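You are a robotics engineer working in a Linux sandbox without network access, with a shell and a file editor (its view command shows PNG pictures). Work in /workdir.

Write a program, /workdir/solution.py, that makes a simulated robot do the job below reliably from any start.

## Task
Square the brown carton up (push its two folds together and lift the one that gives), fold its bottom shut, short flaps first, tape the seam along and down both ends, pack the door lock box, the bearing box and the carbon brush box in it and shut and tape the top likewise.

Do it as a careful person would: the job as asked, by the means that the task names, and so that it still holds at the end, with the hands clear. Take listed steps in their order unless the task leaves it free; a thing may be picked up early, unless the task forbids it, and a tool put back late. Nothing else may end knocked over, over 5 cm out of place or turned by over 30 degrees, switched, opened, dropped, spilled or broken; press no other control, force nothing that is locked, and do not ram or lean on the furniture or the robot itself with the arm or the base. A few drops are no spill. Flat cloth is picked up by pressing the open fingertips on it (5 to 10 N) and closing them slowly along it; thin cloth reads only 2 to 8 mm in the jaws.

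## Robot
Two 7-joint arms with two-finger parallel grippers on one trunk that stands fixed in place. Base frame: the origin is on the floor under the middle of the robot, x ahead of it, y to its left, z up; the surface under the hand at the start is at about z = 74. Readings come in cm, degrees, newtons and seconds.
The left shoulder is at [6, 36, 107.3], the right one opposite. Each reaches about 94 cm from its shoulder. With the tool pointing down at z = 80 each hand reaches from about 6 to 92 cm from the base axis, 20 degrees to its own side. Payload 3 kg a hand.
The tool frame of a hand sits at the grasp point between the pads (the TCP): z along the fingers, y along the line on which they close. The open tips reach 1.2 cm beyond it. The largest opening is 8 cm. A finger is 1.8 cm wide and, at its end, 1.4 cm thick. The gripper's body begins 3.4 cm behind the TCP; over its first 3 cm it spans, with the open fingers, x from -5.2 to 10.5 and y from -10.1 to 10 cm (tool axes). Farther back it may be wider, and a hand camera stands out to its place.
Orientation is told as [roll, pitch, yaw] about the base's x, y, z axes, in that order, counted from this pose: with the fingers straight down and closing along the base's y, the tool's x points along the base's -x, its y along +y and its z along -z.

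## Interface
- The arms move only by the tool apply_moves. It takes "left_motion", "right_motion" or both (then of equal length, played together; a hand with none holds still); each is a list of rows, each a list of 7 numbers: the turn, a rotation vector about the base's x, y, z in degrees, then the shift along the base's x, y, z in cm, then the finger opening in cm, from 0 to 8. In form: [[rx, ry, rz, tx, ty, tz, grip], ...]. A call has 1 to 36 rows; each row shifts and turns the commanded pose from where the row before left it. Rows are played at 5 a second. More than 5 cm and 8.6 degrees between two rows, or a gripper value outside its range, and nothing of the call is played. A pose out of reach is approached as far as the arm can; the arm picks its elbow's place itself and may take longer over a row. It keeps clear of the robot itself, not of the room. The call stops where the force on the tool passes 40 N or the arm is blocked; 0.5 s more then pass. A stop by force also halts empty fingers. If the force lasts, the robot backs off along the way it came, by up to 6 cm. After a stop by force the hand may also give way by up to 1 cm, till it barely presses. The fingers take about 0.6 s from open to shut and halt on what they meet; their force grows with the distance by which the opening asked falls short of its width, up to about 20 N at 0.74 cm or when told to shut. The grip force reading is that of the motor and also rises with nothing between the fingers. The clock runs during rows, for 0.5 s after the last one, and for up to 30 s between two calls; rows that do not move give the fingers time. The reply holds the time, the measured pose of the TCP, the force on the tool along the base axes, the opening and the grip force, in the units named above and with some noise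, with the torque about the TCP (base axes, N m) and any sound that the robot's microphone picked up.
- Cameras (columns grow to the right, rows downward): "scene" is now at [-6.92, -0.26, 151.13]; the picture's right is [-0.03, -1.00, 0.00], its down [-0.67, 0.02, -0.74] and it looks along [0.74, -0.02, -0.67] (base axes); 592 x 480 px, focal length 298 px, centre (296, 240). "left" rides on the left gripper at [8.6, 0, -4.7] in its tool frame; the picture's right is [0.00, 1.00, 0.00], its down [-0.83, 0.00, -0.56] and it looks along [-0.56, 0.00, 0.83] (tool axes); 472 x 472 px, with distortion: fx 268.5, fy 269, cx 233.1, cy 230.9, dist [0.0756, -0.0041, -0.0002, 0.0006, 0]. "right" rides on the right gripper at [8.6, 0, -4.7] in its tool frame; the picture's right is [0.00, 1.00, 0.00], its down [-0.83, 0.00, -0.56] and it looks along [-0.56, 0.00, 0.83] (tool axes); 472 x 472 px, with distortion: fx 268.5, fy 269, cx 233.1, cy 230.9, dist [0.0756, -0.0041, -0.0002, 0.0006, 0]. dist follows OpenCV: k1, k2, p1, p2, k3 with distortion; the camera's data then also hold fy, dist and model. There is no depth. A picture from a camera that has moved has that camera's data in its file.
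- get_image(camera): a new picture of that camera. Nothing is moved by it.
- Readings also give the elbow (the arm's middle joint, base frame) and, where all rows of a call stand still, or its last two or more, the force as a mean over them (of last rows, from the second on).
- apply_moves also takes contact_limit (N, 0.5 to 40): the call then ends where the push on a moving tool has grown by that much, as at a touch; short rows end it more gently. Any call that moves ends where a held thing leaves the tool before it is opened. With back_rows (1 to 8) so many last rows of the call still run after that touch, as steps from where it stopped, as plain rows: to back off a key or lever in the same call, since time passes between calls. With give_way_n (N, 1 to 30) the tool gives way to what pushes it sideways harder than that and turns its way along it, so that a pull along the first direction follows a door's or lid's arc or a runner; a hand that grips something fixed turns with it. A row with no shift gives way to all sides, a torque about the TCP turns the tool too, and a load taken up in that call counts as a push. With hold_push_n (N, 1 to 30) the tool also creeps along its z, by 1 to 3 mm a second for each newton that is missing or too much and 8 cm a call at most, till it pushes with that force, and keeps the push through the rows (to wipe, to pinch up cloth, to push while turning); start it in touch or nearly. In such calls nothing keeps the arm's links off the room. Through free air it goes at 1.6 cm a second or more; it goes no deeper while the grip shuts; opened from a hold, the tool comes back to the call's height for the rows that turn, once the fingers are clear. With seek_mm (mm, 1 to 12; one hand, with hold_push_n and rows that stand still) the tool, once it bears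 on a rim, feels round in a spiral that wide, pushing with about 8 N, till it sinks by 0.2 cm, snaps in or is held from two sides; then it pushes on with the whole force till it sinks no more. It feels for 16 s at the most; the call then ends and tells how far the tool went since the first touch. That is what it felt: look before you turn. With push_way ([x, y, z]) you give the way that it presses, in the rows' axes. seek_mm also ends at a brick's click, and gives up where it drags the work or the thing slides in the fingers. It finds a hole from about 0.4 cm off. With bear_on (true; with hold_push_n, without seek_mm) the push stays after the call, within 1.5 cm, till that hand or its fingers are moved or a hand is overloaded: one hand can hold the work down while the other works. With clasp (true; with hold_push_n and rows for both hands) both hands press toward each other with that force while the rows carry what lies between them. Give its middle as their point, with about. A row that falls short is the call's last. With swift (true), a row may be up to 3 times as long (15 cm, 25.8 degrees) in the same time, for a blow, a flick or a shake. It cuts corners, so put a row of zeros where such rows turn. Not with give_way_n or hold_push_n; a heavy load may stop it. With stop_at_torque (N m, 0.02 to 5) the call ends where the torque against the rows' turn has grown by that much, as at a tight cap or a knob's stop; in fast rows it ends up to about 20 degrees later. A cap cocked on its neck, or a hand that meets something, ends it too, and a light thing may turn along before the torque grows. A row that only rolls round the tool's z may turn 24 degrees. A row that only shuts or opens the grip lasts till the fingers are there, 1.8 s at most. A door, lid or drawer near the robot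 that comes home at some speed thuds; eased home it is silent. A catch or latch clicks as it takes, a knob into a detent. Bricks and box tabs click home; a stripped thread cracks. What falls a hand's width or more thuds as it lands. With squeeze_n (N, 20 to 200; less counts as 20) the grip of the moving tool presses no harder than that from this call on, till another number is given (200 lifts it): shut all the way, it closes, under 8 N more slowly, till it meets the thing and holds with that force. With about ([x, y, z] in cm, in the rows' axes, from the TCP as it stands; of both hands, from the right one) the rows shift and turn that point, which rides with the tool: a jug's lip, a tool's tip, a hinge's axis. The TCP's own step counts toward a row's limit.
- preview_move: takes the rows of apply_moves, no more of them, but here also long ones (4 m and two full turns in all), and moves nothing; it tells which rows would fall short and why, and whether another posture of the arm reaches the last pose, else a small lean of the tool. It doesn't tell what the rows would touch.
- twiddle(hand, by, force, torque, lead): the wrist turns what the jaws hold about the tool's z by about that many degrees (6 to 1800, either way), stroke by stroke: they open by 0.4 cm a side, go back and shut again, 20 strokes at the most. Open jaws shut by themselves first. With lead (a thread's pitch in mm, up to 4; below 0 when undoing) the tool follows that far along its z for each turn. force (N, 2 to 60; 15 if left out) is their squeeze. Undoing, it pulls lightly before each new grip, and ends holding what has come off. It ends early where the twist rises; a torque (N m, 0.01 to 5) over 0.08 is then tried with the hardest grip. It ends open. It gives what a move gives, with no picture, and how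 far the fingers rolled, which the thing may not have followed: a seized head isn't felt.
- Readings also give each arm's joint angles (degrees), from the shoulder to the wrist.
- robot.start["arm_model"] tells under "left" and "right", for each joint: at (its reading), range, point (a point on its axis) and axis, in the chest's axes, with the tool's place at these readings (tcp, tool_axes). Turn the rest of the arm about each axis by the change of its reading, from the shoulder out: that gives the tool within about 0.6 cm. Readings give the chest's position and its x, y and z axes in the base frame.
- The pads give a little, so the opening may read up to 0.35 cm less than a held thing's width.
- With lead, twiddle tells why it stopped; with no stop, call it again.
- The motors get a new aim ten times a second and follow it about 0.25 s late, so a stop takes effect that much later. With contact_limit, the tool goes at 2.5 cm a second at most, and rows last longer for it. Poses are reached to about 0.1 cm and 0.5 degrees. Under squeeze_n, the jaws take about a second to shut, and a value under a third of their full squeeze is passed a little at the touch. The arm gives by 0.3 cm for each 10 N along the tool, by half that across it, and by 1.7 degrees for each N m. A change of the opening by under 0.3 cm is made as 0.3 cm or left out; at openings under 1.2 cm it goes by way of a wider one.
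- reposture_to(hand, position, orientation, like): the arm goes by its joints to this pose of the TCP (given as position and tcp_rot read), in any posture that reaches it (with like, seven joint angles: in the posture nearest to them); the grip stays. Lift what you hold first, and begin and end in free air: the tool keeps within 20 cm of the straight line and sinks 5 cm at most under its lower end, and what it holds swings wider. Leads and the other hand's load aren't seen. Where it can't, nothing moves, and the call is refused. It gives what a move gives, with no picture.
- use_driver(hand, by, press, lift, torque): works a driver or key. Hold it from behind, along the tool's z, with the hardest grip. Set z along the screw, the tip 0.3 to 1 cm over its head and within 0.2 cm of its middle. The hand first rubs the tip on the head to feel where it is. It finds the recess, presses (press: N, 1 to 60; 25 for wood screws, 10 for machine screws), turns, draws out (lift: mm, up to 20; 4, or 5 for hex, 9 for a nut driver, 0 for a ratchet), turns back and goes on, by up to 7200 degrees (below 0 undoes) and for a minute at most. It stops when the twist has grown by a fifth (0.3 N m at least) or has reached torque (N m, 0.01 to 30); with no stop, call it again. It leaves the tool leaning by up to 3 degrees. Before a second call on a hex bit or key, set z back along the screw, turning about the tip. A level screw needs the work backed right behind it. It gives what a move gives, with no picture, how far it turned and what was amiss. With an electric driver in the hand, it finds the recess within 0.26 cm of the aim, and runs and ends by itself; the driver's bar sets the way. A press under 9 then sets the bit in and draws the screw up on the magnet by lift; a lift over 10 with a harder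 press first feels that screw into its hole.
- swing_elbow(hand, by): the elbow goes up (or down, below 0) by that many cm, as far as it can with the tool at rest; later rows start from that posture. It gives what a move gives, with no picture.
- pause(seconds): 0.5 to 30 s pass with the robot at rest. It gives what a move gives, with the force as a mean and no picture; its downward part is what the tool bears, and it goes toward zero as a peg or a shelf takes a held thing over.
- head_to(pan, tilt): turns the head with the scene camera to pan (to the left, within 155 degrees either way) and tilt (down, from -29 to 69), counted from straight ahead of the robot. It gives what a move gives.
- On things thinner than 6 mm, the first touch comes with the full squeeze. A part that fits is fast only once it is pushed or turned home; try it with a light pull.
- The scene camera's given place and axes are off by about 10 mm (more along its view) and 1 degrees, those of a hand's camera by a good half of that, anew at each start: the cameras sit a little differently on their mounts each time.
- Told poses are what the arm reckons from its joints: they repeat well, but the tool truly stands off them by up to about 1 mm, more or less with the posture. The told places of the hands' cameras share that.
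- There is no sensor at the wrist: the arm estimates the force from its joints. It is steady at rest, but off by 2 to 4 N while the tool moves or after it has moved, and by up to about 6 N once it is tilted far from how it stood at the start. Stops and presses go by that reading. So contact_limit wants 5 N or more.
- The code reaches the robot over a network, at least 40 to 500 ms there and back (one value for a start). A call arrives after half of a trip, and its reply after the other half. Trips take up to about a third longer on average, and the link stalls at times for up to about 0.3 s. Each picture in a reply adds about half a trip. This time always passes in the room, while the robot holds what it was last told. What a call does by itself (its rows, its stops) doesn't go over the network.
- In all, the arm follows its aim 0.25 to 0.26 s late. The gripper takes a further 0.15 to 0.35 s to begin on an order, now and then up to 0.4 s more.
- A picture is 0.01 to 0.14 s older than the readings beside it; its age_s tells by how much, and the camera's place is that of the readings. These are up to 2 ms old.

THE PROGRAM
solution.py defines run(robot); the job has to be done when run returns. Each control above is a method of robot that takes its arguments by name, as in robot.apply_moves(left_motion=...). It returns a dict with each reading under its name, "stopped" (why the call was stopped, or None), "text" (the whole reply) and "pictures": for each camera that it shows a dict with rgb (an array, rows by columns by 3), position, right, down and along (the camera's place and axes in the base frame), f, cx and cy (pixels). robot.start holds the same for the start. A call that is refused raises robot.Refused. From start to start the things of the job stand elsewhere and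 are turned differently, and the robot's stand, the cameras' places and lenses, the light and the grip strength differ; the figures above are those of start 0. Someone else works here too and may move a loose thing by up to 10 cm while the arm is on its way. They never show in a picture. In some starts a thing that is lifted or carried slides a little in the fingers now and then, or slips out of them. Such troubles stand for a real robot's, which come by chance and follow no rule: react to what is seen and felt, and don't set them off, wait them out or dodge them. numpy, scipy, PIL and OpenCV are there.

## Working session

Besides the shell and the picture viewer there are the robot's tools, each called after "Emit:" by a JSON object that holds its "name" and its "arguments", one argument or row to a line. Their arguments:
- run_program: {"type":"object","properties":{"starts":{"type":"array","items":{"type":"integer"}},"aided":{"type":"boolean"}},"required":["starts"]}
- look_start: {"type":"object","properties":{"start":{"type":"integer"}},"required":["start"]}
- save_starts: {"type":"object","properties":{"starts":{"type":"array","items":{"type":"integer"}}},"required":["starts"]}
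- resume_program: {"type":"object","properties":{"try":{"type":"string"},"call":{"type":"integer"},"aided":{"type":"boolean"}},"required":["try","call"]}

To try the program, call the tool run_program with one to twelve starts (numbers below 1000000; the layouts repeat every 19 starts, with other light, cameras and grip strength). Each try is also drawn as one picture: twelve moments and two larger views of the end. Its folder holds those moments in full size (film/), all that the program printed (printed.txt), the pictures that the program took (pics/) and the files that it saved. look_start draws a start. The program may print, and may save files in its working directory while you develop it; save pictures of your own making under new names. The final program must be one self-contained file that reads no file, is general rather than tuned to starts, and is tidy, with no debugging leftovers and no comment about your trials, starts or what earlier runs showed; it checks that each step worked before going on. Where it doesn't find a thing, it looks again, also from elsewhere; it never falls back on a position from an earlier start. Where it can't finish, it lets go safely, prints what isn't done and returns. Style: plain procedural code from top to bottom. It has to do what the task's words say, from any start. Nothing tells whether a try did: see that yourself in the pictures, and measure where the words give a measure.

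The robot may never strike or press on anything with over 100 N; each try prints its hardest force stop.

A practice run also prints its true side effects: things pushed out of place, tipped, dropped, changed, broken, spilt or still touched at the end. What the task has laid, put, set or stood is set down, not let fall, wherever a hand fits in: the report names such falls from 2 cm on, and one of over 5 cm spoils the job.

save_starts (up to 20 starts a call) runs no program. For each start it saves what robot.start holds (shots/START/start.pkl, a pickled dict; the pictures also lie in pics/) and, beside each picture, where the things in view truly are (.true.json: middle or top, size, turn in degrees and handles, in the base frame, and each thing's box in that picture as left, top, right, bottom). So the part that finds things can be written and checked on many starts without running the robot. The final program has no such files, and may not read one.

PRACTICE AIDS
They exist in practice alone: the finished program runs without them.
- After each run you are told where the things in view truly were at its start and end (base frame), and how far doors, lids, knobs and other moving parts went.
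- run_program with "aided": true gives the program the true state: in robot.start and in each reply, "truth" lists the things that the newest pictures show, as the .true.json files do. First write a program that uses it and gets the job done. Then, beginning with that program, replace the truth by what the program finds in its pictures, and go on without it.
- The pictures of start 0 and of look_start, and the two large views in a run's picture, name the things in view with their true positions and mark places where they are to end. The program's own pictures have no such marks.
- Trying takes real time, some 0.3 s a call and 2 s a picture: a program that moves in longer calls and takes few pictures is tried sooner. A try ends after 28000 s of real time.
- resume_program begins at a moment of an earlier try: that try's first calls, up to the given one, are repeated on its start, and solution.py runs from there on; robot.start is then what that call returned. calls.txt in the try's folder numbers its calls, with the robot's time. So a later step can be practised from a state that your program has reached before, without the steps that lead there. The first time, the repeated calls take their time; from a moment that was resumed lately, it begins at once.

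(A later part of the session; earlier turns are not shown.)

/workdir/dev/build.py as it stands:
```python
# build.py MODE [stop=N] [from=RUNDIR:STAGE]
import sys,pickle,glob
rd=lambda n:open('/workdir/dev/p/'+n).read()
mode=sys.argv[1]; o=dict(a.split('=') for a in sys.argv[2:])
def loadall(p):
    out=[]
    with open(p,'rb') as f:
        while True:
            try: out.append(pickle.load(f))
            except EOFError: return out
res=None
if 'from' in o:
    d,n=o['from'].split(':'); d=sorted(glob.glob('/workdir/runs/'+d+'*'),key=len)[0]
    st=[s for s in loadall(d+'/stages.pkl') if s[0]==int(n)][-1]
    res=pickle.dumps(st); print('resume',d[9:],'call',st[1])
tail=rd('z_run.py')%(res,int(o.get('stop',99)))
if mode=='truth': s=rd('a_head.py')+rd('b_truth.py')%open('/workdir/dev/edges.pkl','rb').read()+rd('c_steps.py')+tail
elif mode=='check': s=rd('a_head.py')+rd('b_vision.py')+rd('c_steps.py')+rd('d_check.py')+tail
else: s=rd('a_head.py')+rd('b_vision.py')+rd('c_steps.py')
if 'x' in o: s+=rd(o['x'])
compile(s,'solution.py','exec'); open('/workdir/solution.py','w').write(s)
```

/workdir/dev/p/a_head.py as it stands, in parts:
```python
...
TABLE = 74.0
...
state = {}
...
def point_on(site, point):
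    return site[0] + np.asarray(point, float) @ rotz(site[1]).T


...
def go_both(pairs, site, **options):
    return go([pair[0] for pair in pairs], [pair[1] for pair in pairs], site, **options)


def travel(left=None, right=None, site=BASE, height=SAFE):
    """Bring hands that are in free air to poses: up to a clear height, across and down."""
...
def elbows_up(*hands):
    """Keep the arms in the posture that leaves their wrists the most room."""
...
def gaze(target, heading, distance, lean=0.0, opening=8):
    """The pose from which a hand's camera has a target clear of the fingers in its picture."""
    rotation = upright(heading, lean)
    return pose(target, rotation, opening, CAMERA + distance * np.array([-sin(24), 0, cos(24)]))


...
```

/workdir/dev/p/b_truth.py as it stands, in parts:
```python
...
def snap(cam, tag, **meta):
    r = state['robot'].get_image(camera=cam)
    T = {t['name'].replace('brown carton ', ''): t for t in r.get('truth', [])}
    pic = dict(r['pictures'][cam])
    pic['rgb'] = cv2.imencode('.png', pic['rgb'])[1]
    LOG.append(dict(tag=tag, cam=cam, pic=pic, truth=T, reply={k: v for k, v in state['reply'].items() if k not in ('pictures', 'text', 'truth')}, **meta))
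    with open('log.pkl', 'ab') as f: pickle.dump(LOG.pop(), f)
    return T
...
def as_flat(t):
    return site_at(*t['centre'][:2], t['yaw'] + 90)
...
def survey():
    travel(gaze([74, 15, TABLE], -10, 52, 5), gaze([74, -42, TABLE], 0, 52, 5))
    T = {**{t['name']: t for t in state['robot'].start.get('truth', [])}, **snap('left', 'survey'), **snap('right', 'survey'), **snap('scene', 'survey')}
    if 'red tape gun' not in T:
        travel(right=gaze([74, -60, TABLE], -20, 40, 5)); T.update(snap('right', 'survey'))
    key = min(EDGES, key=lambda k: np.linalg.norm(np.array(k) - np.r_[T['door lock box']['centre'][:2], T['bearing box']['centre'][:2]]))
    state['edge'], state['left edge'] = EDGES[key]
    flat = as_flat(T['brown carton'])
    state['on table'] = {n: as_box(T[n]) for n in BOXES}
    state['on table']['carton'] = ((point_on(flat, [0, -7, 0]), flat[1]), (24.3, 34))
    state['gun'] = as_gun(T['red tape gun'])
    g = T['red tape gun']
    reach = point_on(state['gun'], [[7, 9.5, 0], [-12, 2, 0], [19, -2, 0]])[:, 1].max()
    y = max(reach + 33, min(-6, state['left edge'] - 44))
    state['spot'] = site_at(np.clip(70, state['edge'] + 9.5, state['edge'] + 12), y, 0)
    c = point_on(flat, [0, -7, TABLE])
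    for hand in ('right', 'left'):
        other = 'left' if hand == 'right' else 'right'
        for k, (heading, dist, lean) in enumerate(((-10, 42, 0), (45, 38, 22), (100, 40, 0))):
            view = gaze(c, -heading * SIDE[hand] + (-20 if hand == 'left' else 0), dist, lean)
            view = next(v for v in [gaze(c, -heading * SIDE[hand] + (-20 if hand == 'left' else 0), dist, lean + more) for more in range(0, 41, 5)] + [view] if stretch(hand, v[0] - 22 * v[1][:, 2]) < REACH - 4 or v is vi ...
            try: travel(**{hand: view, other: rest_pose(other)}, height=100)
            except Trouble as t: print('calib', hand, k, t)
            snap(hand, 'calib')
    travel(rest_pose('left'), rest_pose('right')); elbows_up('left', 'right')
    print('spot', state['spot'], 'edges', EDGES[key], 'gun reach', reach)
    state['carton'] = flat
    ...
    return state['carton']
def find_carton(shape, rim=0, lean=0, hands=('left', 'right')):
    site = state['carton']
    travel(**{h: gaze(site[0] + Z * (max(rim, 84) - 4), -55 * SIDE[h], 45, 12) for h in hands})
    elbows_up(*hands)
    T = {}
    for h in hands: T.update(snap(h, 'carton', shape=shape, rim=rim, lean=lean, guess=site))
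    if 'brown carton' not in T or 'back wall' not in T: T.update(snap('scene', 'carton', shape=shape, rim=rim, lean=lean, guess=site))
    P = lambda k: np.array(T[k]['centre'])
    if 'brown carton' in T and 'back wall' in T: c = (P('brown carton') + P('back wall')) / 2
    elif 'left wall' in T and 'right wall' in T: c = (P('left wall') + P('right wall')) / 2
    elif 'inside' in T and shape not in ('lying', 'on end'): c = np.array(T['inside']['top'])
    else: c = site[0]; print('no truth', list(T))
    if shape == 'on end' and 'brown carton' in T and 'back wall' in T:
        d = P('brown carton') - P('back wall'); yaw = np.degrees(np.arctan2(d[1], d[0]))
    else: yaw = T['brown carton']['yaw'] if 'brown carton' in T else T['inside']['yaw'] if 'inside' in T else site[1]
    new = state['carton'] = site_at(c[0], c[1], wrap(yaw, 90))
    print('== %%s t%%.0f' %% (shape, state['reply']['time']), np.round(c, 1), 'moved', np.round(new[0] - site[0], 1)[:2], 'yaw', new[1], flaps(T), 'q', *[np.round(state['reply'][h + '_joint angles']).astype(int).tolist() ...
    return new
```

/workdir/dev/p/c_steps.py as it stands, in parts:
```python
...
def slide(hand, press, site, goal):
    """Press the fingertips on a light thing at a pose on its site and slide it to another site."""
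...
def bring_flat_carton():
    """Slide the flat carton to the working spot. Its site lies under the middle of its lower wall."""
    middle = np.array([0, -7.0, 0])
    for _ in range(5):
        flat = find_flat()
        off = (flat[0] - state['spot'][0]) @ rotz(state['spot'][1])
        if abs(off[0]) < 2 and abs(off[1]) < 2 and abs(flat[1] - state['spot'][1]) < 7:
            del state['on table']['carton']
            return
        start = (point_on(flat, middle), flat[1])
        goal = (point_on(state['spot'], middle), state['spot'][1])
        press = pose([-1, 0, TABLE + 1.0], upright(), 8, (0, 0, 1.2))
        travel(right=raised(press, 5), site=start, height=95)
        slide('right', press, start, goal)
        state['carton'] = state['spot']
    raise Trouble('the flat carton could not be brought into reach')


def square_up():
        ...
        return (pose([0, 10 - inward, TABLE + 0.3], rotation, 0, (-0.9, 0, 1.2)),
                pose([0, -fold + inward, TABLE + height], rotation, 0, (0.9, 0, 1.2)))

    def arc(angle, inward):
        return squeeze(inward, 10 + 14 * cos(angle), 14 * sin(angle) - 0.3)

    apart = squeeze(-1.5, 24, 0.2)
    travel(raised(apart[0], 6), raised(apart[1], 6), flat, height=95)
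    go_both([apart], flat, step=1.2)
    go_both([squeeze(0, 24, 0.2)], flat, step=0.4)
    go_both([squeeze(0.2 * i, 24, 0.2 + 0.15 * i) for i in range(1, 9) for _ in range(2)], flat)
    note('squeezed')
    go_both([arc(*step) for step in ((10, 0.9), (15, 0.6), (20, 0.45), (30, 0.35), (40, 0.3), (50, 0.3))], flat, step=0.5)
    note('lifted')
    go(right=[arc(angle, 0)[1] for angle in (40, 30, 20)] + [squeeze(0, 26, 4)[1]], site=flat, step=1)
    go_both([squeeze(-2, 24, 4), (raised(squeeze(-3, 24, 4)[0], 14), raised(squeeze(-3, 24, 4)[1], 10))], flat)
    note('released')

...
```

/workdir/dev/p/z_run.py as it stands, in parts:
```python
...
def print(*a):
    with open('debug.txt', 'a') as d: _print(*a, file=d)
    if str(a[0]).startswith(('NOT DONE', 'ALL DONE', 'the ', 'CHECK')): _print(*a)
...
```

```bash
cd /workdir/dev; python3 - <<'E'
s=open('p/b_truth.py').read()
a=s.index("    travel(gaze([74, 15, TABLE]"); b=s.index("    if 'red tape gun' not in T:")
s=s[:a]+'''    T = {t['name']: t for t in state['robot'].start.get('truth', [])}
    for heading, distance, lean in ((-55, 42, 15), (-15, 34, 25), (45, 42, 15), (-5, 52, 5)):
        travel(gaze([74, 10, TABLE], heading, distance, lean), gaze([74, -40, TABLE], heading, distance, lean), height=98)
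        T.update({**snap('left', 'survey'), **snap('right', 'survey')})
    T.update(snap('scene', 'survey'))
'''+s[b:]
a=s.index("    c = point_on(flat, [0, -7, TABLE])\n    for hand in"); b=s.index("    print('spot'")
s=s[:a]+"    elbows_up('left', 'right')\n"+s[b:]
s=s.replace("def find_carton(","""def flat_is_at(flat, hand):
    T = snap(hand, 'flat near', guess=flat)
    return 'brown carton' not in T or np.linalg.norm(as_flat(T['brown carton'])[0] - flat[0]) < 1
def find_carton(""")
open('p/b_truth.py','w').write(s)
s=open('p/c_steps.py').read()
s=s.replace("""        slide('right', press, start, goal)
        state['carton'] = state['spot']
""","""        if flat_is_at(flat, 'right'):
            slide('right', press, start, goal)
            state['carton'] = state['spot']
""")
s=s.replace("""    go_both([apart], flat, step=1.2)
""","""    flat_is_at(flat, 'left')
    go_both([apart], flat, step=1.2)
""")
open('p/c_steps.py','w').write(s)
E
python3 build.py truth
```

```text
(no output)
```

Emit:
{"name": "run_program", "arguments": {
  "starts": [0,6,27,23,31,36],
  "aided": true
}}

```text
start 0: the program ran to its end; ended at 708 s after 331 calls; force stops 0; side effects: none; picture: runs/038_start0/film.png
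truly, at the start (base frame, cm): brown carton middle [72.6, -25.1, 74.2], turned -67.0 degrees; door lock box middle [61.1, -6.4, 76.0], turned 73.0 degrees; brown carton inside top [68.5, -26.8, 81.3], turned -67.0 degrees; bearing box middle [73.2, -2.5, 75.0], turned 52.0 degrees; carbon brush box middle [78.8, 14.0, 75.3], turned 53.0 degrees; brown carton left bottom flap middle [63.9, -25.5, 74.8], turned to 0.0 degrees (shut 90.0, open 0.0); brown carton front bottom flap middle [64.7, -28.4, 74.2], turned to 0.0 degrees (shut 90.0, open 0.0); brown carton back bottom flap middle [70.1, -41.3, 75.1], turned to 0.0 degrees (shut 90.0, open 0.0); brown carton left wall middle [71.5, -22.3, 74.8], turned to 2.0 degrees (shut 90.0, open 0.0); brown carton back wall middle [78.1, -37.9, 75.1], turned to 178.0 degrees (shut 90.0, open 0.0); brown carton left top flap middle [79.1, -19.1, 74.8], turned to 0.0 degrees (shut 90.0, open 0.0); brown carton front top flap middle [80.6, -21.7, 74.2], turned to 0.0 degrees (shut 90.0, open 0.0); brown carton back top flap middle [86.0, -34.6, 75.1], turned to 0.0 degrees (shut 90.0, open 0.0); red tape gun middle [76.8, -58.2, 76.9], turned -11.0 degrees
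truly, at the end (base frame, cm): brown carton middle [68.6, -7.5, 79.2], turned -1.0 degrees; brown carton left top flap middle [62.1, -14.4, 83.9], turned to 90.0 degrees (shut 90.0, open 0.0); brown carton back top flap middle [68.8, -18.3, 84.3], turned to 90.2 degrees (shut 90.0, open 0.0); brown carton left wall middle [58.5, -14.5, 79.2], turned to 88.0 degrees (shut 90.0, open 0.0); brown carton back wall middle [68.8, -21.9, 79.2], turned to 92.0 degrees (shut 90.0, open 0.0)
truly, parts that move: brown carton left bottom flap turns from 90 (shut) to 0 (open) degrees: 0 at the start, 0 to 166.6 on the way, 89.7 at the end; brown carton front bottom flap turns from 90 (shut) to 0 (open) degrees: 0 at the start, -0.1 to 90.3 on the way, 90 at the end; brown carton back bottom flap turns from 90 (shut) to 0 (open) degrees: 0 at the start, 0 to 90.3 on the way, 90 at the end; brown carton left wall turns from 90 (shut) to 0 (open) degrees: 2 at the start, 2 to 135 on the way, 88 at the end; brown carton back wall turns from 90 (shut) to 0 (open) degrees: 178 at the start, 45 to 178 on the way, 92 at the end; brown carton left top flap turns from 90 (shut) to 0 (open) degrees: 0 at the start, -99.2 to 167 on the way, 90 at the end; brown carton front top flap turns from 90 (shut) to 0 (open) degrees: 0 at the start, -95.9 to 90.3 on the way, 90.3 at the end; brown carton back top flap turns from 90 (shut) to 0 (open) degrees: 0 at the start, -99.3 to 90.3 on the way, 90.2 at the end
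ALL DONE 708.1

start 6: the program ran to its end; ended at 523 s after 277 calls; force stops 0; side effects: none; picture: runs/038_start6/film.png
truly, at the start (base frame, cm): brown carton middle [78.5, -23.9, 74.2], turned -103.0 degrees; door lock box middle [70.8, 2.7, 76.0], turned -47.0 degrees; brown carton inside top [74.2, -22.9, 81.3], turned -103.0 degrees; bearing box middle [84.4, -1.2, 75.0], turned -13.0 degrees; carbon brush box middle [73.6, 17.4, 75.3], turned -16.0 degrees; brown carton back bottom flap middle [66.9, -35.6, 75.1], turned to 0.0 degrees (shut 90.0, open 0.0); brown carton right bottom flap middle [66.6, -38.6, 74.4], turned to -0.0 degrees (shut 90.0, open 0.0); brown carton front bottom flap middle [70.1, -22.0, 74.2], turned to 0.0 degrees (shut 90.0, open 0.0); brown carton left bottom flap middle [71.1, -19.1, 74.8], turned to 0.0 degrees (shut 90.0, open 0.0); brown carton back wall middle [75.3, -37.5, 75.1], turned to 178.0 degrees (shut 90.0, open 0.0)
truly, at the end (base frame, cm): brown carton middle [78.6, -4.7, 79.2], turned -94.0 degrees; door lock box middle [69.2, 33.0, 76.0], turned 0.0 degrees; bearing box middle [79.0, 26.0, 75.0], turned 0.0 degrees; carbon brush box middle [68.1, 25.0, 75.3], turned 0.0 degrees; brown carton left top flap middle [72.1, 8.3, 86.2], turned to -49.1 degrees (shut 90.0, open 0.0); brown carton left wall middle [72.0, 5.6, 79.2], turned to 87.7 degrees (shut 90.0, open 0.0); brown carton left bottom flap middle [71.9, 2.1, 74.6], turned to 89.8 degrees (shut 90.0, open 0.0); brown carton back top flap middle [61.5, -4.2, 86.6], turned to -49.0 degrees (shut 90.0, open 0.0); brown carton back wall middle [64.2, -4.3, 79.2], turned to 92.3 degrees (shut 90.0, open 0.0);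 brown carton front top flap middle [81.2, -4.9, 86.7], turned to -48.4 degrees (shut 90.0, open 0.0); brown carton front bottom flap middle [75.0, -4.5, 74.2], turned to 90.2 degrees (shut 90.0, open 0.0); folded blue t-shirt middle [84.5, 72.7, 77.1], turned -89.0 degrees; folded blue t-shirt middle [83.7, 73.0, 75.0], turned -91.0 degrees; brown carton right top flap middle [70.7, -17.4, 86.2], turned to -50.0 degrees (shut 90.0, open 0.0)
truly, parts that move: brown carton back bottom flap turns from 90 (shut) to 0 (open) degrees: 0 at the start, 0 to 90.4 on the way, 90.1 at the end; brown carton right bottom flap turns from 90 (shut) to 0 (open) degrees: -0 at the start, -0 to 166.2 on the way, 89.8 at the end; brown carton front bottom flap turns from 90 (shut) to 0 (open) degrees: 0 at the start, -0.2 to 90.3 on the way, 90.2 at the end; brown carton left bottom flap turns from 90 (shut) to 0 (open) degrees: 0 at the start, 0 to 165.5 on the way, 89.8 at the end; brown carton back wall turns from 90 (shut) to 0 (open) degrees: 178 at the start, 45 to 178 on the way, 92.3 at the end; brown carton left wall turns from 90 (shut) to 0 (open) degrees: 2 at the start, 2 to 135 on the way, 87.7 at the end; brown carton left top flap turns from 90 (shut) to 0 (open) degrees: 0 at the start, -98.6 to 0 on the way, -49.1 at the end; brown carton back top flap turns from 90 (shut) to 0 (open) degrees: 0 at the start, -98.9 to 1.6 on the way, -49 at the end
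NOT DONE: pack the boxes - Trouble('the door lock box is not in the carton') | line ['pack_boxes:870', 'pack:514']

start 27: the program ran to its end; ended at 791 s after 323 calls; force stops 0; side effects: wc gun is still touched; picture: runs/038_start27/film.png
truly, at the start (base frame, cm): brown carton middle [64.2, -8.7, 74.2], turned -100.0 degrees; door lock box middle [59.4, 23.7, 76.0], turned -119.0 degrees; brown carton inside top [59.8, -7.9, 81.3], turned -100.0 degrees; bearing box middle [82.6, 18.4, 75.0], turned 117.0 degrees; carbon brush box middle [72.6, 14.9, 75.3], turned 25.0 degrees; brown carton back bottom flap middle [53.3, -21.0, 75.1], turned to 0.0 degrees (shut 90.0, open 0.0); brown carton back wall middle [61.8, -22.4, 75.1], turned to 178.0 degrees (shut 90.0, open 0.0); brown carton front bottom flap middle [55.7, -7.2, 74.2], turned to 0.0 degrees (shut 90.0, open 0.0); brown carton back top flap middle [70.3, -23.9, 75.1], turned to 0.0 degrees (shut 90.0, open 0.0); brown carton left bottom flap middle [56.6, -4.3, 74.8], turned to 0.0 degrees (shut 90.0, open 0.0); brown carton left wall middle [64.7, -5.7, 74.8], turned to 2.0 degrees (shut 90.0, open 0.0); brown carton front top flap middle [72.7, -10.1, 74.2], turned to 0.0 degrees (shut 90.0, open 0.0); brown carton left top flap middle [72.8, -7.1, 74.8], turned to 0.0 degrees (shut 90.0, open 0.0)
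truly, at the end (base frame, cm): brown carton middle [64.5, 1.4, 79.2], turned -1.0 degrees; carbon brush box middle [64.8, -5.1, 81.6], turned 88.0 degrees; red tape gun middle [66.5, -5.8, 100.5], turned -1.0 degrees; brown carton front top flap middle [64.4, -2.2, 84.3], turned to 90.3 degrees (shut 90.0, open 0.0); brown carton left top flap middle [58.0, -5.5, 83.9], turned to 90.1 degrees (shut 90.0, open 0.0); brown carton back top flap middle [64.9, -9.4, 84.3], turned to 90.3 degrees (shut 90.0, open 0.0); brown carton left wall middle [54.5, -5.6, 79.2], turned to 87.3 degrees (shut 90.0, open 0.0); brown carton left bottom flap middle [58.0, -5.5, 74.5], turned to 89.7 degrees (shut 90.0, open 0.0); brown carton back wall middle [64.8, -13.0, 79.2], turned to 92.7 degrees (shut 90.0, open 0.0); brown carton right bottom flap middle [71.3, -6.1, 74.5], turned to 89.7 degrees (shut 90.0, open 0.0); leaflet middle [101.7, -14.8, 87.3], turned -91.0 degrees
truly, parts that move: brown carton back bottom flap turns from 90 (shut) to 0 (open) degrees: 0 at the start, 0 to 90.4 on the way, 90 at the end; brown carton back wall turns from 90 (shut) to 0 (open) degrees: 178 at the start, 45 to 178 on the way, 92.7 at the end; brown carton front bottom flap turns from 90 (shut) to 0 (open) degrees: 0 at the start, 0 to 90.3 on the way, 90 at the end; brown carton back top flap turns from 90 (shut) to 0 (open) degrees: 0 at the start, -96.8 to 90.3 on the way, 90.3 at the end; brown carton left bottom flap turns from 90 (shut) to 0 (open) degrees: 0 at the start, 0 to 165.2 on the way, 89.7 at the end; brown carton left wall turns from 90 (shut) to 0 (open) degrees: 2 at the start, 2 to 135 on the way, 87.3 at the end; brown carton front top flap turns from 90 (shut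) to 0 (open) degrees: 0 at the start, -100.6 to 90.4 on the way, 90.3 at the end; brown carton left top flap turns from 90 (shut) to 0 (open) degrees: 0 at the start, -99.8 to 166.5 on the way, 90.1 at the end
NOT DONE: tape the top - Trouble('a hand fell 8 cm short of its aim') | line ['tape_shut:840', 'tape_seam:801', 'go:173']

start 23: the program ran to its end; ended at 694 s after 318 calls; force stops 0; side effects: wc gun is still touched; picture: runs/038_start23/film.png
truly, at the start (base frame, cm): brown carton middle [70.7, -15.9, 74.2], turned -77.0 degrees; door lock box middle [88.6, 17.1, 76.0], turned -175.0 degrees; brown carton inside top [66.3, -17.0, 81.3], turned -77.0 degrees; bearing box middle [70.7, 2.6, 75.0], turned -35.0 degrees; carbon brush box middle [67.9, 17.3, 75.3], turned -140.0 degrees; brown carton back bottom flap middle [65.5, -31.6, 75.1], turned to 0.0 degrees (shut 90.0, open 0.0); brown carton front bottom flap middle [62.3, -17.9, 74.2], turned to 0.0 degrees (shut 90.0, open 0.0); brown carton left bottom flap middle [61.9, -14.9, 74.8], turned to 0.0 degrees (shut 90.0, open 0.0); brown carton back wall middle [73.9, -29.6, 75.1], turned to 178.0 degrees (shut 90.0, open 0.0); brown carton left wall middle [70.0, -13.0, 74.8], turned to 2.0 degrees (shut 90.0, open 0.0); brown carton left top flap middle [78.0, -11.1, 74.8], turned to 0.0 degrees (shut 90.0, open 0.0); brown carton back top flap middle [82.3, -27.6, 75.1], turned to 0.0 degrees (shut 90.0, open 0.0); brown carton front top flap middle [79.1, -13.9, 74.2], turned to 0.0 degrees (shut 90.0, open 0.0)
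truly, at the end (base frame, cm): brown carton middle [65.1, 1.3, 79.2], turned -1.0 degrees; red tape gun middle [67.0, -5.9, 100.6], turned -2.0 degrees; brown carton front top flap middle [65.1, -2.2, 84.3], turned to 90.4 degrees (shut 90.0, open 0.0); brown carton left top flap middle [58.7, -5.6, 83.9], turned to 90.1 degrees (shut 90.0, open 0.0); brown carton back top flap middle [65.5, -9.5, 84.3], turned to 90.3 degrees (shut 90.0, open 0.0); brown carton right top flap middle [71.9, -6.1, 83.9], turned to 90.2 degrees (shut 90.0, open 0.0); brown carton left wall middle [55.1, -5.7, 79.2], turned to 87.3 degrees (shut 90.0, open 0.0); brown carton left bottom flap middle [58.7, -5.6, 74.5], turned to 89.7 degrees (shut 90.0, open 0.0); brown carton back wall middle [65.5, -13.0, 79.2], turned to 92.7 degrees (shut 90.0, open 0.0); brown carton right bottom flap middle [71.9, -6.1, 74.5], turned to 89.7 degrees (shut 90.0, open 0.0)
truly, parts that move: brown carton back bottom flap turns from 90 (shut) to 0 (open) degrees: 0 at the start, 0 to 90.4 on the way, 90.1 at the end; brown carton front bottom flap turns from 90 (shut) to 0 (open) degrees: 0 at the start, 0 to 90.3 on the way, 90 at the end; brown carton left bottom flap turns from 90 (shut) to 0 (open) degrees: 0 at the start, 0 to 165.5 on the way, 89.7 at the end; brown carton back wall turns from 90 (shut) to 0 (open) degrees: 178 at the start, 45 to 178 on the way, 92.7 at the end; brown carton left wall turns from 90 (shut) to 0 (open) degrees: 2 at the start, 2 to 135 on the way, 87.3 at the end; brown carton left top flap turns from 90 (shut) to 0 (open) degrees: 0 at the start, -102.2 to 167 on the way, 90.1 at the end; brown carton back top flap turns from 90 (shut) to 0 (open) degrees: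 0 at the start, -99.5 to 90.3 on the way, 90.3 at the end; brown carton front top flap turns from 90 (shut) to 0 (open) degrees: 0 at the start, -96.7 to 90.4 on the way, 90.4 at the end
NOT DONE: tape the top - Trouble('a hand fell 8 cm short of its aim') | line ['tape_shut:840', 'tape_seam:801', 'go:173']

start 31: the program ran to its end; ended at 661 s after 315 calls; force stops 0; side effects: none; picture: runs/038_start31/film.png
truly, at the start (base frame, cm): brown carton middle [70.3, -5.7, 74.2], turned -105.0 degrees; door lock box middle [78.6, 14.2, 76.0], turned -178.0 degrees; brown carton inside top [66.0, -4.6, 81.3], turned -105.0 degrees; bearing box middle [71.2, 21.2, 75.0], turned -96.0 degrees; carbon brush box middle [71.3, 34.7, 75.3], turned 18.0 degrees; brown carton back bottom flap middle [58.3, -17.0, 75.1], turned to 0.0 degrees (shut 90.0, open 0.0); brown carton back wall middle [66.6, -19.2, 75.1], turned to 178.0 degrees (shut 90.0, open 0.0); brown carton front bottom flap middle [61.9, -3.5, 74.2], turned to 0.0 degrees (shut 90.0, open 0.0); brown carton left bottom flap middle [63.1, -0.7, 74.8], turned to 0.0 degrees (shut 90.0, open 0.0); brown carton back top flap middle [75.0, -21.5, 75.1], turned to 0.0 degrees (shut 90.0, open 0.0); brown carton left wall middle [71.0, -2.8, 74.8], turned to 2.0 degrees (shut 90.0, open 0.0); brown carton front top flap middle [78.6, -8.0, 74.2], turned to 0.0 degrees (shut 90.0, open 0.0); brown carton left top flap middle [79.0, -4.9, 74.8], turned to 0.0 degrees (shut 90.0, open 0.0); red tape gun middle [72.9, -44.6, 76.9], turned 10.0 degrees
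truly, at the end (base frame, cm): brown carton middle [64.5, 4.0, 79.2], turned -1.0 degrees; red tape gun middle [73.5, -44.6, 76.9], turned 10.0 degrees
truly, parts that move: brown carton back bottom flap turns from 90 (shut) to 0 (open) degrees: 0 at the start, 0 to 90.4 on the way, 90 at the end; brown carton back wall turns from 90 (shut) to 0 (open) degrees: 178 at the start, 45 to 178 on the way, 92.7 at the end; brown carton front bottom flap turns from 90 (shut) to 0 (open) degrees: 0 at the start, 0 to 90.3 on the way, 90.1 at the end; brown carton left bottom flap turns from 90 (shut) to 0 (open) degrees: 0 at the start, 0 to 169.2 on the way, 89.7 at the end; brown carton back top flap turns from 90 (shut) to 0 (open) degrees: 0 at the start, -100.7 to 90.3 on the way, 90.2 at the end; brown carton left wall turns from 90 (shut) to 0 (open) degrees: 2 at the start, 2 to 135 on the way, 87.3 at the end; brown carton front top flap turns from 90 (shut) to 0 (open) degrees: 0 at the start, -96.6 to 90.4 on the way, 90.3 at the end; brown carton left top flap turns from 90 (shut) to 0 (open) degrees: 0 at the start, -101.7 to 167.9 on the way, 90 at the end
ALL DONE 660.8

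start 36: the program ran to its end; ended at 794 s after 321 calls; force stops 0; side effects: wc carton back top is still touched; wc carton front top is still touched; wc gun is still touched; picture: runs/038_start36/film.png
truly, at the start (base frame, cm): brown carton middle [75.6, -16.2, 74.2], turned -123.0 degrees; door lock box middle [68.1, 13.5, 76.0], turned -76.0 degrees; brown carton inside top [71.8, -13.8, 81.3], turned -123.0 degrees; bearing box middle [65.8, 1.3, 75.0], turned -97.0 degrees; carbon brush box middle [87.4, 8.9, 75.3], turned 104.0 degrees; brown carton right bottom flap middle [59.4, -25.9, 74.4], turned to -0.0 degrees (shut 90.0, open 0.0); brown carton back bottom flap middle [60.7, -23.2, 75.1], turned to 0.0 degrees (shut 90.0, open 0.0); brown carton right wall middle [66.2, -30.5, 74.4], turned to 2.0 degrees (shut 90.0, open 0.0); brown carton back wall middle [67.9, -27.9, 75.1], turned to 178.0 degrees (shut 90.0, open 0.0); brown carton left bottom flap middle [70.3, -9.2, 74.8], turned to 0.0 degrees (shut 90.0, open 0.0); brown carton front bottom flap middle [68.4, -11.5, 74.2], turned to 0.0 degrees (shut 90.0, open 0.0); brown carton back top flap middle [75.1, -32.7, 75.1], turned to 0.0 degrees (shut 90.0, open 0.0); brown carton left wall middle [77.2, -13.7, 74.8], turned to 2.0 degrees (shut 90.0, open 0.0); brown carton front top flap middle [82.8, -21.0, 74.2], turned to 0.0 degrees (shut 90.0, open 0.0)
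truly, at the end (base frame, cm): brown carton middle [68.0, 1.2, 79.2], turned -1.0 degrees; carbon brush box middle [68.2, -4.6, 81.6], turned -91.0 degrees; brown carton left top flap middle [61.6, -5.8, 83.9], turned to 90.0 degrees (shut 90.0, open 0.0); red tape gun middle [80.4, -3.3, 94.4], turned 3.0 degrees; brown carton front top flap middle [67.9, -2.4, 84.3], turned to 90.3 degrees (shut 90.0, open 0.0); brown carton left wall middle [58.0, -5.9, 79.2], turned to 87.3 degrees (shut 90.0, open 0.0); brown carton back top flap middle [68.4, -9.6, 84.3], turned to 90.3 degrees (shut 90.0, open 0.0); brown carton left bottom flap middle [61.6, -5.8, 74.5], turned to 89.7 degrees (shut 90.0, open 0.0); brown carton back wall middle [68.4, -13.2, 79.2], turned to 92.7 degrees (shut 90.0, open 0.0); brown carton right top flap middle [74.8, -6.3, 83.9], turned to 90.0 degrees (shut 90.0, open 0.0); leaflet middle [112.6, -22.8, 87.3], turned -89.0 degrees
truly, parts that move: brown carton right bottom flap turns from 90 (shut) to 0 (open) degrees: -0 at the start, -0 to 167.8 on the way, 89.7 at the end; brown carton back bottom flap turns from 90 (shut) to 0 (open) degrees: 0 at the start, 0 to 90.3 on the way, 90 at the end; brown carton right wall turns from 90 (shut) to 0 (open) degrees: 2 at the start, 2 to 135 on the way, 87.3 at the end; brown carton back wall turns from 90 (shut) to 0 (open) degrees: 178 at the start, 45 to 178 on the way, 92.7 at the end; brown carton left bottom flap turns from 90 (shut) to 0 (open) degrees: 0 at the start, 0 to 167.3 on the way, 89.7 at the end; brown carton front bottom flap turns from 90 (shut) to 0 (open) degrees: 0 at the start, 0 to 90.3 on the way, 90 at the end; brown carton back top flap turns from 90 (shut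) to 0 (open) degrees: 0 at the start, -100.6 to 90.3 on the way, 90.3 at the end; brown carton left wall turns from 90 (shut) to 0 (open) degrees: 2 at the start, 2 to 135 on the way, 87.3 at the end
NOT DONE: tape the top - Trouble('the tape did not stick') | line ['tape_shut:840', 'tape_seam:788']
```

```bash
cd /workdir/runs; for d in 038_start27 038_start36; do echo "== $d"; grep -n -B22 -A2 "NOT DONE" $d/debug.txt | grep -v "babof\|lbof" | cut -c1-210; done; echo == 6;  grep -n -B40 "NOT DONE" 038_start6/debug.txt | cut -c1-100,150-330 | head -42
```

```text
== 038_start27
320-      c308 apply t753.6 | l [58.1, -5.8, 85.9] F[-2, 3, 24] w6.88 | r [83.3, -51.8, 78.9] F[0, -1, -5] w2.2  
321-gun lifted t754 | l [58.1, -5.8, 85.9] F[-2, 3, 24] w6.88 q[63, 35, -28, 113, -67, 12, 107] | r [83.3, -51.8, 78.9] F[0, -1, -5] w2.2 q[-1, 62, -15, 69, 22, 41, -18] 
323-      c310 apply t760.2 | l [58.1, -5.8, 85.9] F[-1, 2, 23] w6.91 | r [64.5, -29.9, 107.7] F[2, 2, -3] w2.2  
324-      c311 apply t763.5 | l [58.1, -5.8, 85.9] F[-2, 2, 24] w6.91 | r [77.1, -5.0, 106.1] F[2, 0, -2] w2.2  
325-gun up t764 | l [58.1, -5.8, 85.9] F[-2, 2, 24] w6.91 q[63, 35, -28, 113, -67, 12, 107] | r [77.1, -5.0, 106.1] F[2, 0, -2] w2.2 q[16, 39, -8, 82, 91, 74, 48] 
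327-gun up t764 | l [58.1, -5.8, 85.9] F[-2, 2, 24] w6.91 q[63, 35, -28, 113, -67, 12, 107] | r [77.1, -5.0, 106.1] F[2, 0, -2] w2.2 q[16, 39, -8, 82, 91, 74, 48] 
329-      c314 apply t766.6 | l [58.1, -5.8, 85.9] F[-2, 2, 24] w6.91 | r [77.8, -5.1, 97.4] F[0, -1, -2] w2.2  
330-      c315 apply t768.5 | l [58.1, -5.8, 85.9] F[-2, 2, 24] w6.91 | r [75.5, -5.2, 97.5] F[7, 0, -2] w2.23 rip 
331-far wall t768 | l [58.1, -5.8, 85.9] F[-2, 2, 24] w6.91 q[63, 35, -28, 113, -67, 12, 107] | r [75.5, -5.2, 97.5] F[7, 0, -2] w2.23 q[15, 43, -5, 86, 93, 73, 40] rip
332-      c316 apply t773.3 | l [58.1, -5.8, 85.9] F[-1, 2, 24] w6.91 | r [74.3, -5.0, 105.1] F[1, -2, -3] w2.2 rip 
333-over t773 | l [58.1, -5.8, 85.9] F[-1, 2, 24] w6.91 q[63, 35, -28, 113, -67, 12, 107] | r [74.3, -5.0, 105.1] F[1, -2, -3] w2.2 q[17, 34, -7, 90, 92, 74, 45] rip
335-      c318 apply t777.8 | l [58.1, -5.8, 85.9] F[-2, 1, 5] w6.98 | r [74.4, -5.0, 103.5] F[2, -2, 0] w2.2 rip stopped in row 14 (right hand): the force on the tool changed by as much as was asked; the comma
336-touch 0.813467029002723
337-      c319 apply t779.1 | l [58.1, -5.8, 85.9] F[-4, 2, 23] w6.98 | r [74.4, -5.0, 103.5] F[2, -2, 0] w2.2  
338-      c320 apply t784.8 | l [58.1, -5.8, 85.9] F[-4, 2, 22] w6.98 | r [63.4, -4.7, 102.9] F[5, -2, 7] w2.2 rip, rip, rip 
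339-third t785 | l [58.1, -5.8, 85.9] F[-4, 2, 22] w6.98 q[64, 35, -28, 113, -68, 12, 108] | r [63.4, -4.7, 102.9] F[5, -2, 7] w2.2 q[18, 19, -4, 117, 98, 68, 18] rip, rip, rip
341-      c322 apply t790.5 | l [61.1, 6.1, 91.9] F[0, 0, 2] w7.99 | r [63.4, -4.7, 102.9] F[2, -1, 5] w2.2  
342:NOT DONE: tape the top - Trouble('a hand fell 8 cm short of its aim') | line ['tape_shut:840', 'tape_seam:801', 'go:173']
343-trouble t790 | l [61.1, 6.1, 91.9] F[0, 0, 2] w7.99 q[-20, 53, 46, 88, -163, -33, 96] | r [63.4, -4.7, 102.9] F[2, -1, 5] w2.2 q[18, 19, -4, 117, 98, 69, 18] 
== 038_start36
315-      c302 apply t761.1 | l [61.6, -6.0, 86.0] F[-3, 2, 20] w6.85 | r [77.8, -48.2, 102.8] F[0, -1, 0] w7.99  
316-gun (array([ 82.79229857, -50.99084554,   0.        ]), 36.0) 0
317-      c304 apply t764.9 | l [61.6, -6.0, 86.0] F[-2, 1, 20] w6.85 | r [82.8, -51.0, 84.9] F[0, -1, 0] w4.98  
318-      c306 apply t767.0 | l [61.6, -6.0, 86.0] F[-2, 1, 21] w6.85 | r [82.8, -50.9, 78.9] F[0, -1, 1] w4.98  
319-      c307 apply t769.2 | l [61.6, -6.0, 86.0] F[-2, 1, 20] w6.85 | r [82.9, -50.9, 75.9] F[-1, -1, 1] w4.98  
320-      c308 apply t771.4 | l [61.6, -6.0, 86.0] F[-2, 1, 20] w6.85 | r [82.8, -50.9, 75.9] F[0, -2, 2] w2.2  
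321-      c309 pause t772.8 | l [61.6, -6.0, 86.0] F[-1, 1, 20] w6.85 | r [82.8, -50.9, 75.9] F[-2, -1, 3] w2.2  
322-gun held t773 | l [61.6, -6.0, 86.0] F[-1, 1, 20] w6.85 q[55, 37, -21, 107, -67, 14, 103] | r [82.8, -50.9, 75.9] F[-2, -1, 3] w2.2 q[-18, 65, 8, 65, 1, 43, -51] 
324-      c311 apply t775.3 | l [61.6, -6.0, 86.0] F[-2, 2, 21] w6.86 | r [82.8, -50.9, 78.9] F[-1, -1, 0] w2.18  
325-gun lifted t775 | l [61.6, -6.0, 86.0] F[-2, 2, 21] w6.86 q[55, 37, -21, 107, -67, 14, 103] | r [82.8, -50.9, 78.9] F[-1, -1, 0] w2.18 q[-18, 61, 9, 68, 1, 44, -51] 
327-      c313 apply t782.6 | l [61.6, -6.0, 86.0] F[-3, 2, 21] w6.87 | r [67.8, -30.0, 107.6] F[-2, -1, -2] w2.18  
328-      c314 apply t785.7 | l [61.6, -6.0, 86.0] F[-2, 1, 21] w6.87 | r [80.6, -5.3, 106.1] F[-1, -2, -1] w2.18  
329-gun up t786 | l [61.6, -6.0, 86.0] F[-2, 1, 21] w6.87 q[55, 37, -21, 107, -67, 14, 103] | r [80.6, -5.3, 106.1] F[-1, -2, -1] w2.18 q[-4, 48, 22, 71, 71, 64, 55] 
331-gun up t786 | l [61.6, -6.0, 86.0] F[-2, 1, 21] w6.87 q[55, 37, -21, 107, -67, 14, 103] | r [80.6, -5.3, 106.1] F[-1, -2, -1] w2.18 q[-4, 48, 22, 71, 71, 64, 55] 
333-      c317 apply t789.0 | l [61.6, -6.0, 86.0] F[-1, 1, 21] w6.87 | r [81.3, -5.2, 97.3] F[0, -1, -1] w2.18  
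334-      c318 apply t791.0 | l [61.6, -6.0, 86.0] F[-1, 1, 21] w6.87 | r [78.8, -5.2, 97.4] F[4, -1, -4] w2.24  
335-      c319 apply t792.1 | l [61.6, -6.0, 86.0] F[-1, 1, 21] w6.87 | r [78.2, -5.2, 97.3] F[4, -1, -3] w2.3  
336-      c320 apply t793.3 | l [61.6, -6.0, 86.0] F[0, 1, 21] w6.87 | r [77.7, -5.3, 97.4] F[5, 0, -3] w2.37  
337:NOT DONE: tape the top - Trouble('the tape did not stick') | line ['tape_shut:840', 'tape_seam:788']
338-trouble t793 | l [61.6, -6.0, 86.0] F[0, 1, 21] w6.87 q[55, 37, -21, 107, -67, 14, 103] | r [77.7, -5.3, 97.4] F[5, 0, -3] w2.37 q[-5, 50, 23, 80, 74, 62, 44] 
== 6
246-      c234 apply t465.5 | l [69.0, 33.0, 78.7] F[1, 0, -1] w5.08 | r [44.0, -45.0, 108.1] F[1, 0
247-      c235 apply t467.5 | l [69.0, 33.0, 77.8] F[0, 0, 0] w5.08 | r [44.0, -45.0, 108.1] F[0, 0,
248-      c236 apply t468.7 | l [69.0, 33.0, 76.8] F[0, 1, 0] w5.08 | r [44.0, -45.0, 108.1] F[1, 0,
249-      c237 apply t471.1 | l [69.0, 33.0, 86.7] F[0, 2, 0] w6.65 | r [44.0, -45.0, 108.0] F[1, 0,
250-      c238 apply t472.7 | l [66.2, 33.1, 96.9] F[1, 1, -1] w7.94 | r [44.0, -45.0, 108.1] F[2, 0
251-door lock box [69.0, 33.0, 76.0] 0.0 0
252-      c240 apply t474.1 | l [66.2, 33.1, 96.9] F[0, 1, -1] w7.94 | r [44.0, -45.0, 108.1] F[2, 0
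253-door lock box [69.0, 33.0, 76.0] 0.0 0
254-      c242 apply t476.1 | l [69.0, 33.0, 84.8] F[0, 0, 2] w6.37 | r [44.0, -45.0, 108.1] F[2, -1
255-      c244 apply t477.5 | l [69.1, 33.0, 79.8] F[1, 1, 1] w6.37 | r [44.0, -45.0, 108.1] F[2, 0,
256-      c245 apply t479.3 | l [69.0, 33.0, 76.7] F[1, 1, 2] w6.37 | r [44.0, -45.0, 108.1] F[2, 0,
257-      c246 apply t481.0 | l [69.0, 33.0, 76.8] F[0, 1, 1] w5.08 | r [44.0, -45.0, 108.1] F[2, 0,
258-      c247 apply t482.1 | l [69.0, 33.0, 78.7] F[0, 0, -1] w5.08 | r [44.0, -45.0, 108.1] F[2, 0
259-      c248 apply t483.9 | l [69.0, 33.0, 77.8] F[1, -1, 0] w5.08 | r [44.0, -45.0, 108.1] F[2, -
260-      c249 apply t485.1 | l [69.0, 33.0, 76.8] F[0, 1, 0] w5.08 | r [44.0, -45.0, 108.1] F[2, -1
261-      c250 apply t487.5 | l [69.0, 33.0, 86.7] F[0, 1, 0] w6.65 | r [44.0, -45.0, 108.0] F[2, -1
262-      c251 apply t489.1 | l [66.3, 33.1, 96.9] F[0, 0, 1] w7.94 | r [44.0, -45.0, 108.1] F[2, -1
263-door lock box [68.9, 33.0, 76.0] 0.0 0
264-      c253 apply t490.6 | l [66.2, 33.2, 96.8] F[-1, 1, 0] w7.94 | r [44.0, -45.0, 108.1] F[2, -
265-door lock box [68.9, 33.0, 76.0] 0.0 0
266-      c255 apply t492.4 | l [68.9, 32.9, 84.8] F[1, 1, 1] w6.37 | r [44.0, -45.0, 108.1] F[2, -1
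267-      c257 apply t493.9 | l [68.9, 33.0, 79.8] F[0, 0, 1] w6.37 | r [44.0, -45.0, 108.1] F[2, -1
268-      c258 apply t495.7 | l [68.8, 32.9, 76.8] F[0, 0, 1] w6.37 | r [44.0, -45.0, 108.1] F[2, -1
269-      c259 apply t497.5 | l [68.8, 32.9, 76.8] F[0, 0, 2] w5.08 | r [44.0, -45.0, 108.1] F[2, -1
270-      c260 apply t498.6 | l [68.8, 32.9, 78.8] F[0, 0, 0] w5.08 | r [44.0, -45.0, 108.1] F[2, -1
271-      c261 apply t500.5 | l [69.0, 32.9, 77.9] F[1, 0, 1] w5.08 | r [44.0, -45.0, 108.1] F[2, -2
272-      c262 apply t501.7 | l [69.0, 32.9, 76.9] F[0, 1, 1] w5.08 | r [44.0, -45.0, 108.1] F[2, -1
273-      c263 apply t504.1 | l [68.9, 33.0, 86.8] F[1, -1, 0] w6.68 | r [44.0, -45.0, 108.0] F[3, -
274-      c264 apply t505.8 | l [66.2, 33.1, 96.9] F[1, 0, 1] w7.98 | r [44.0, -45.0, 108.1] F[2, -1
275-door lock box [69.1, 32.9, 76.0] 0.0 0
276-      c266 apply t507.2 | l [66.4, 33.0, 96.9] F[1, 0, 1] w7.98 | r [44.0, -45.0, 108.1] F[2, -1
277-door lock box [69.1, 32.9, 76.0] 0.0 0
278-      c268 apply t509.2 | l [69.1, 32.9, 84.8] F[0, 0, 1] w6.37 | r [44.0, -45.0, 108.1] F[2, -1
279-      c270 apply t510.4 | l [69.0, 32.9, 79.8] F[0, -1, 1] w6.37 | r [44.0, -45.0, 108.1] F[1, -
280-      c271 apply t512.2 | l [69.1, 33.0, 76.9] F[0, 0, 1] w6.37 | r [44.0, -45.0, 108.1] F[2, -1
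281-      c272 apply t514.3 | l [69.1, 33.0, 76.8] F[0, 0, 1] w5.08 | r [44.0, -45.0, 108.1] F[2, -1
282-      c273 apply t516.5 | l [69.1, 32.9, 78.9] F[0, 0, 2] w5.0 | r [44.0, -45.0, 108.1] F[2, -1,
283-      c274 apply t518.4 | l [69.1, 33.0, 78.8] F[-5, 1, 19] w5.0 | r [43.9, -45.0, 108.1] F[2, -
284-      c275 apply t519.6 | l [69.2, 33.0, 78.6] F[-10, 1, 35] w5.0 | r [43.9, -45.0, 108.1] F[2, 
285-      c276 apply t522.7 | l [68.9, 33.1, 86.8] F[1, 2, 0] w6.61 | r [44.0, -45.0, 108.0] F[1, 0,
286:NOT DONE: pack the boxes - Trouble('the door lock box is not in the carton') | line ['pack_boxes
```

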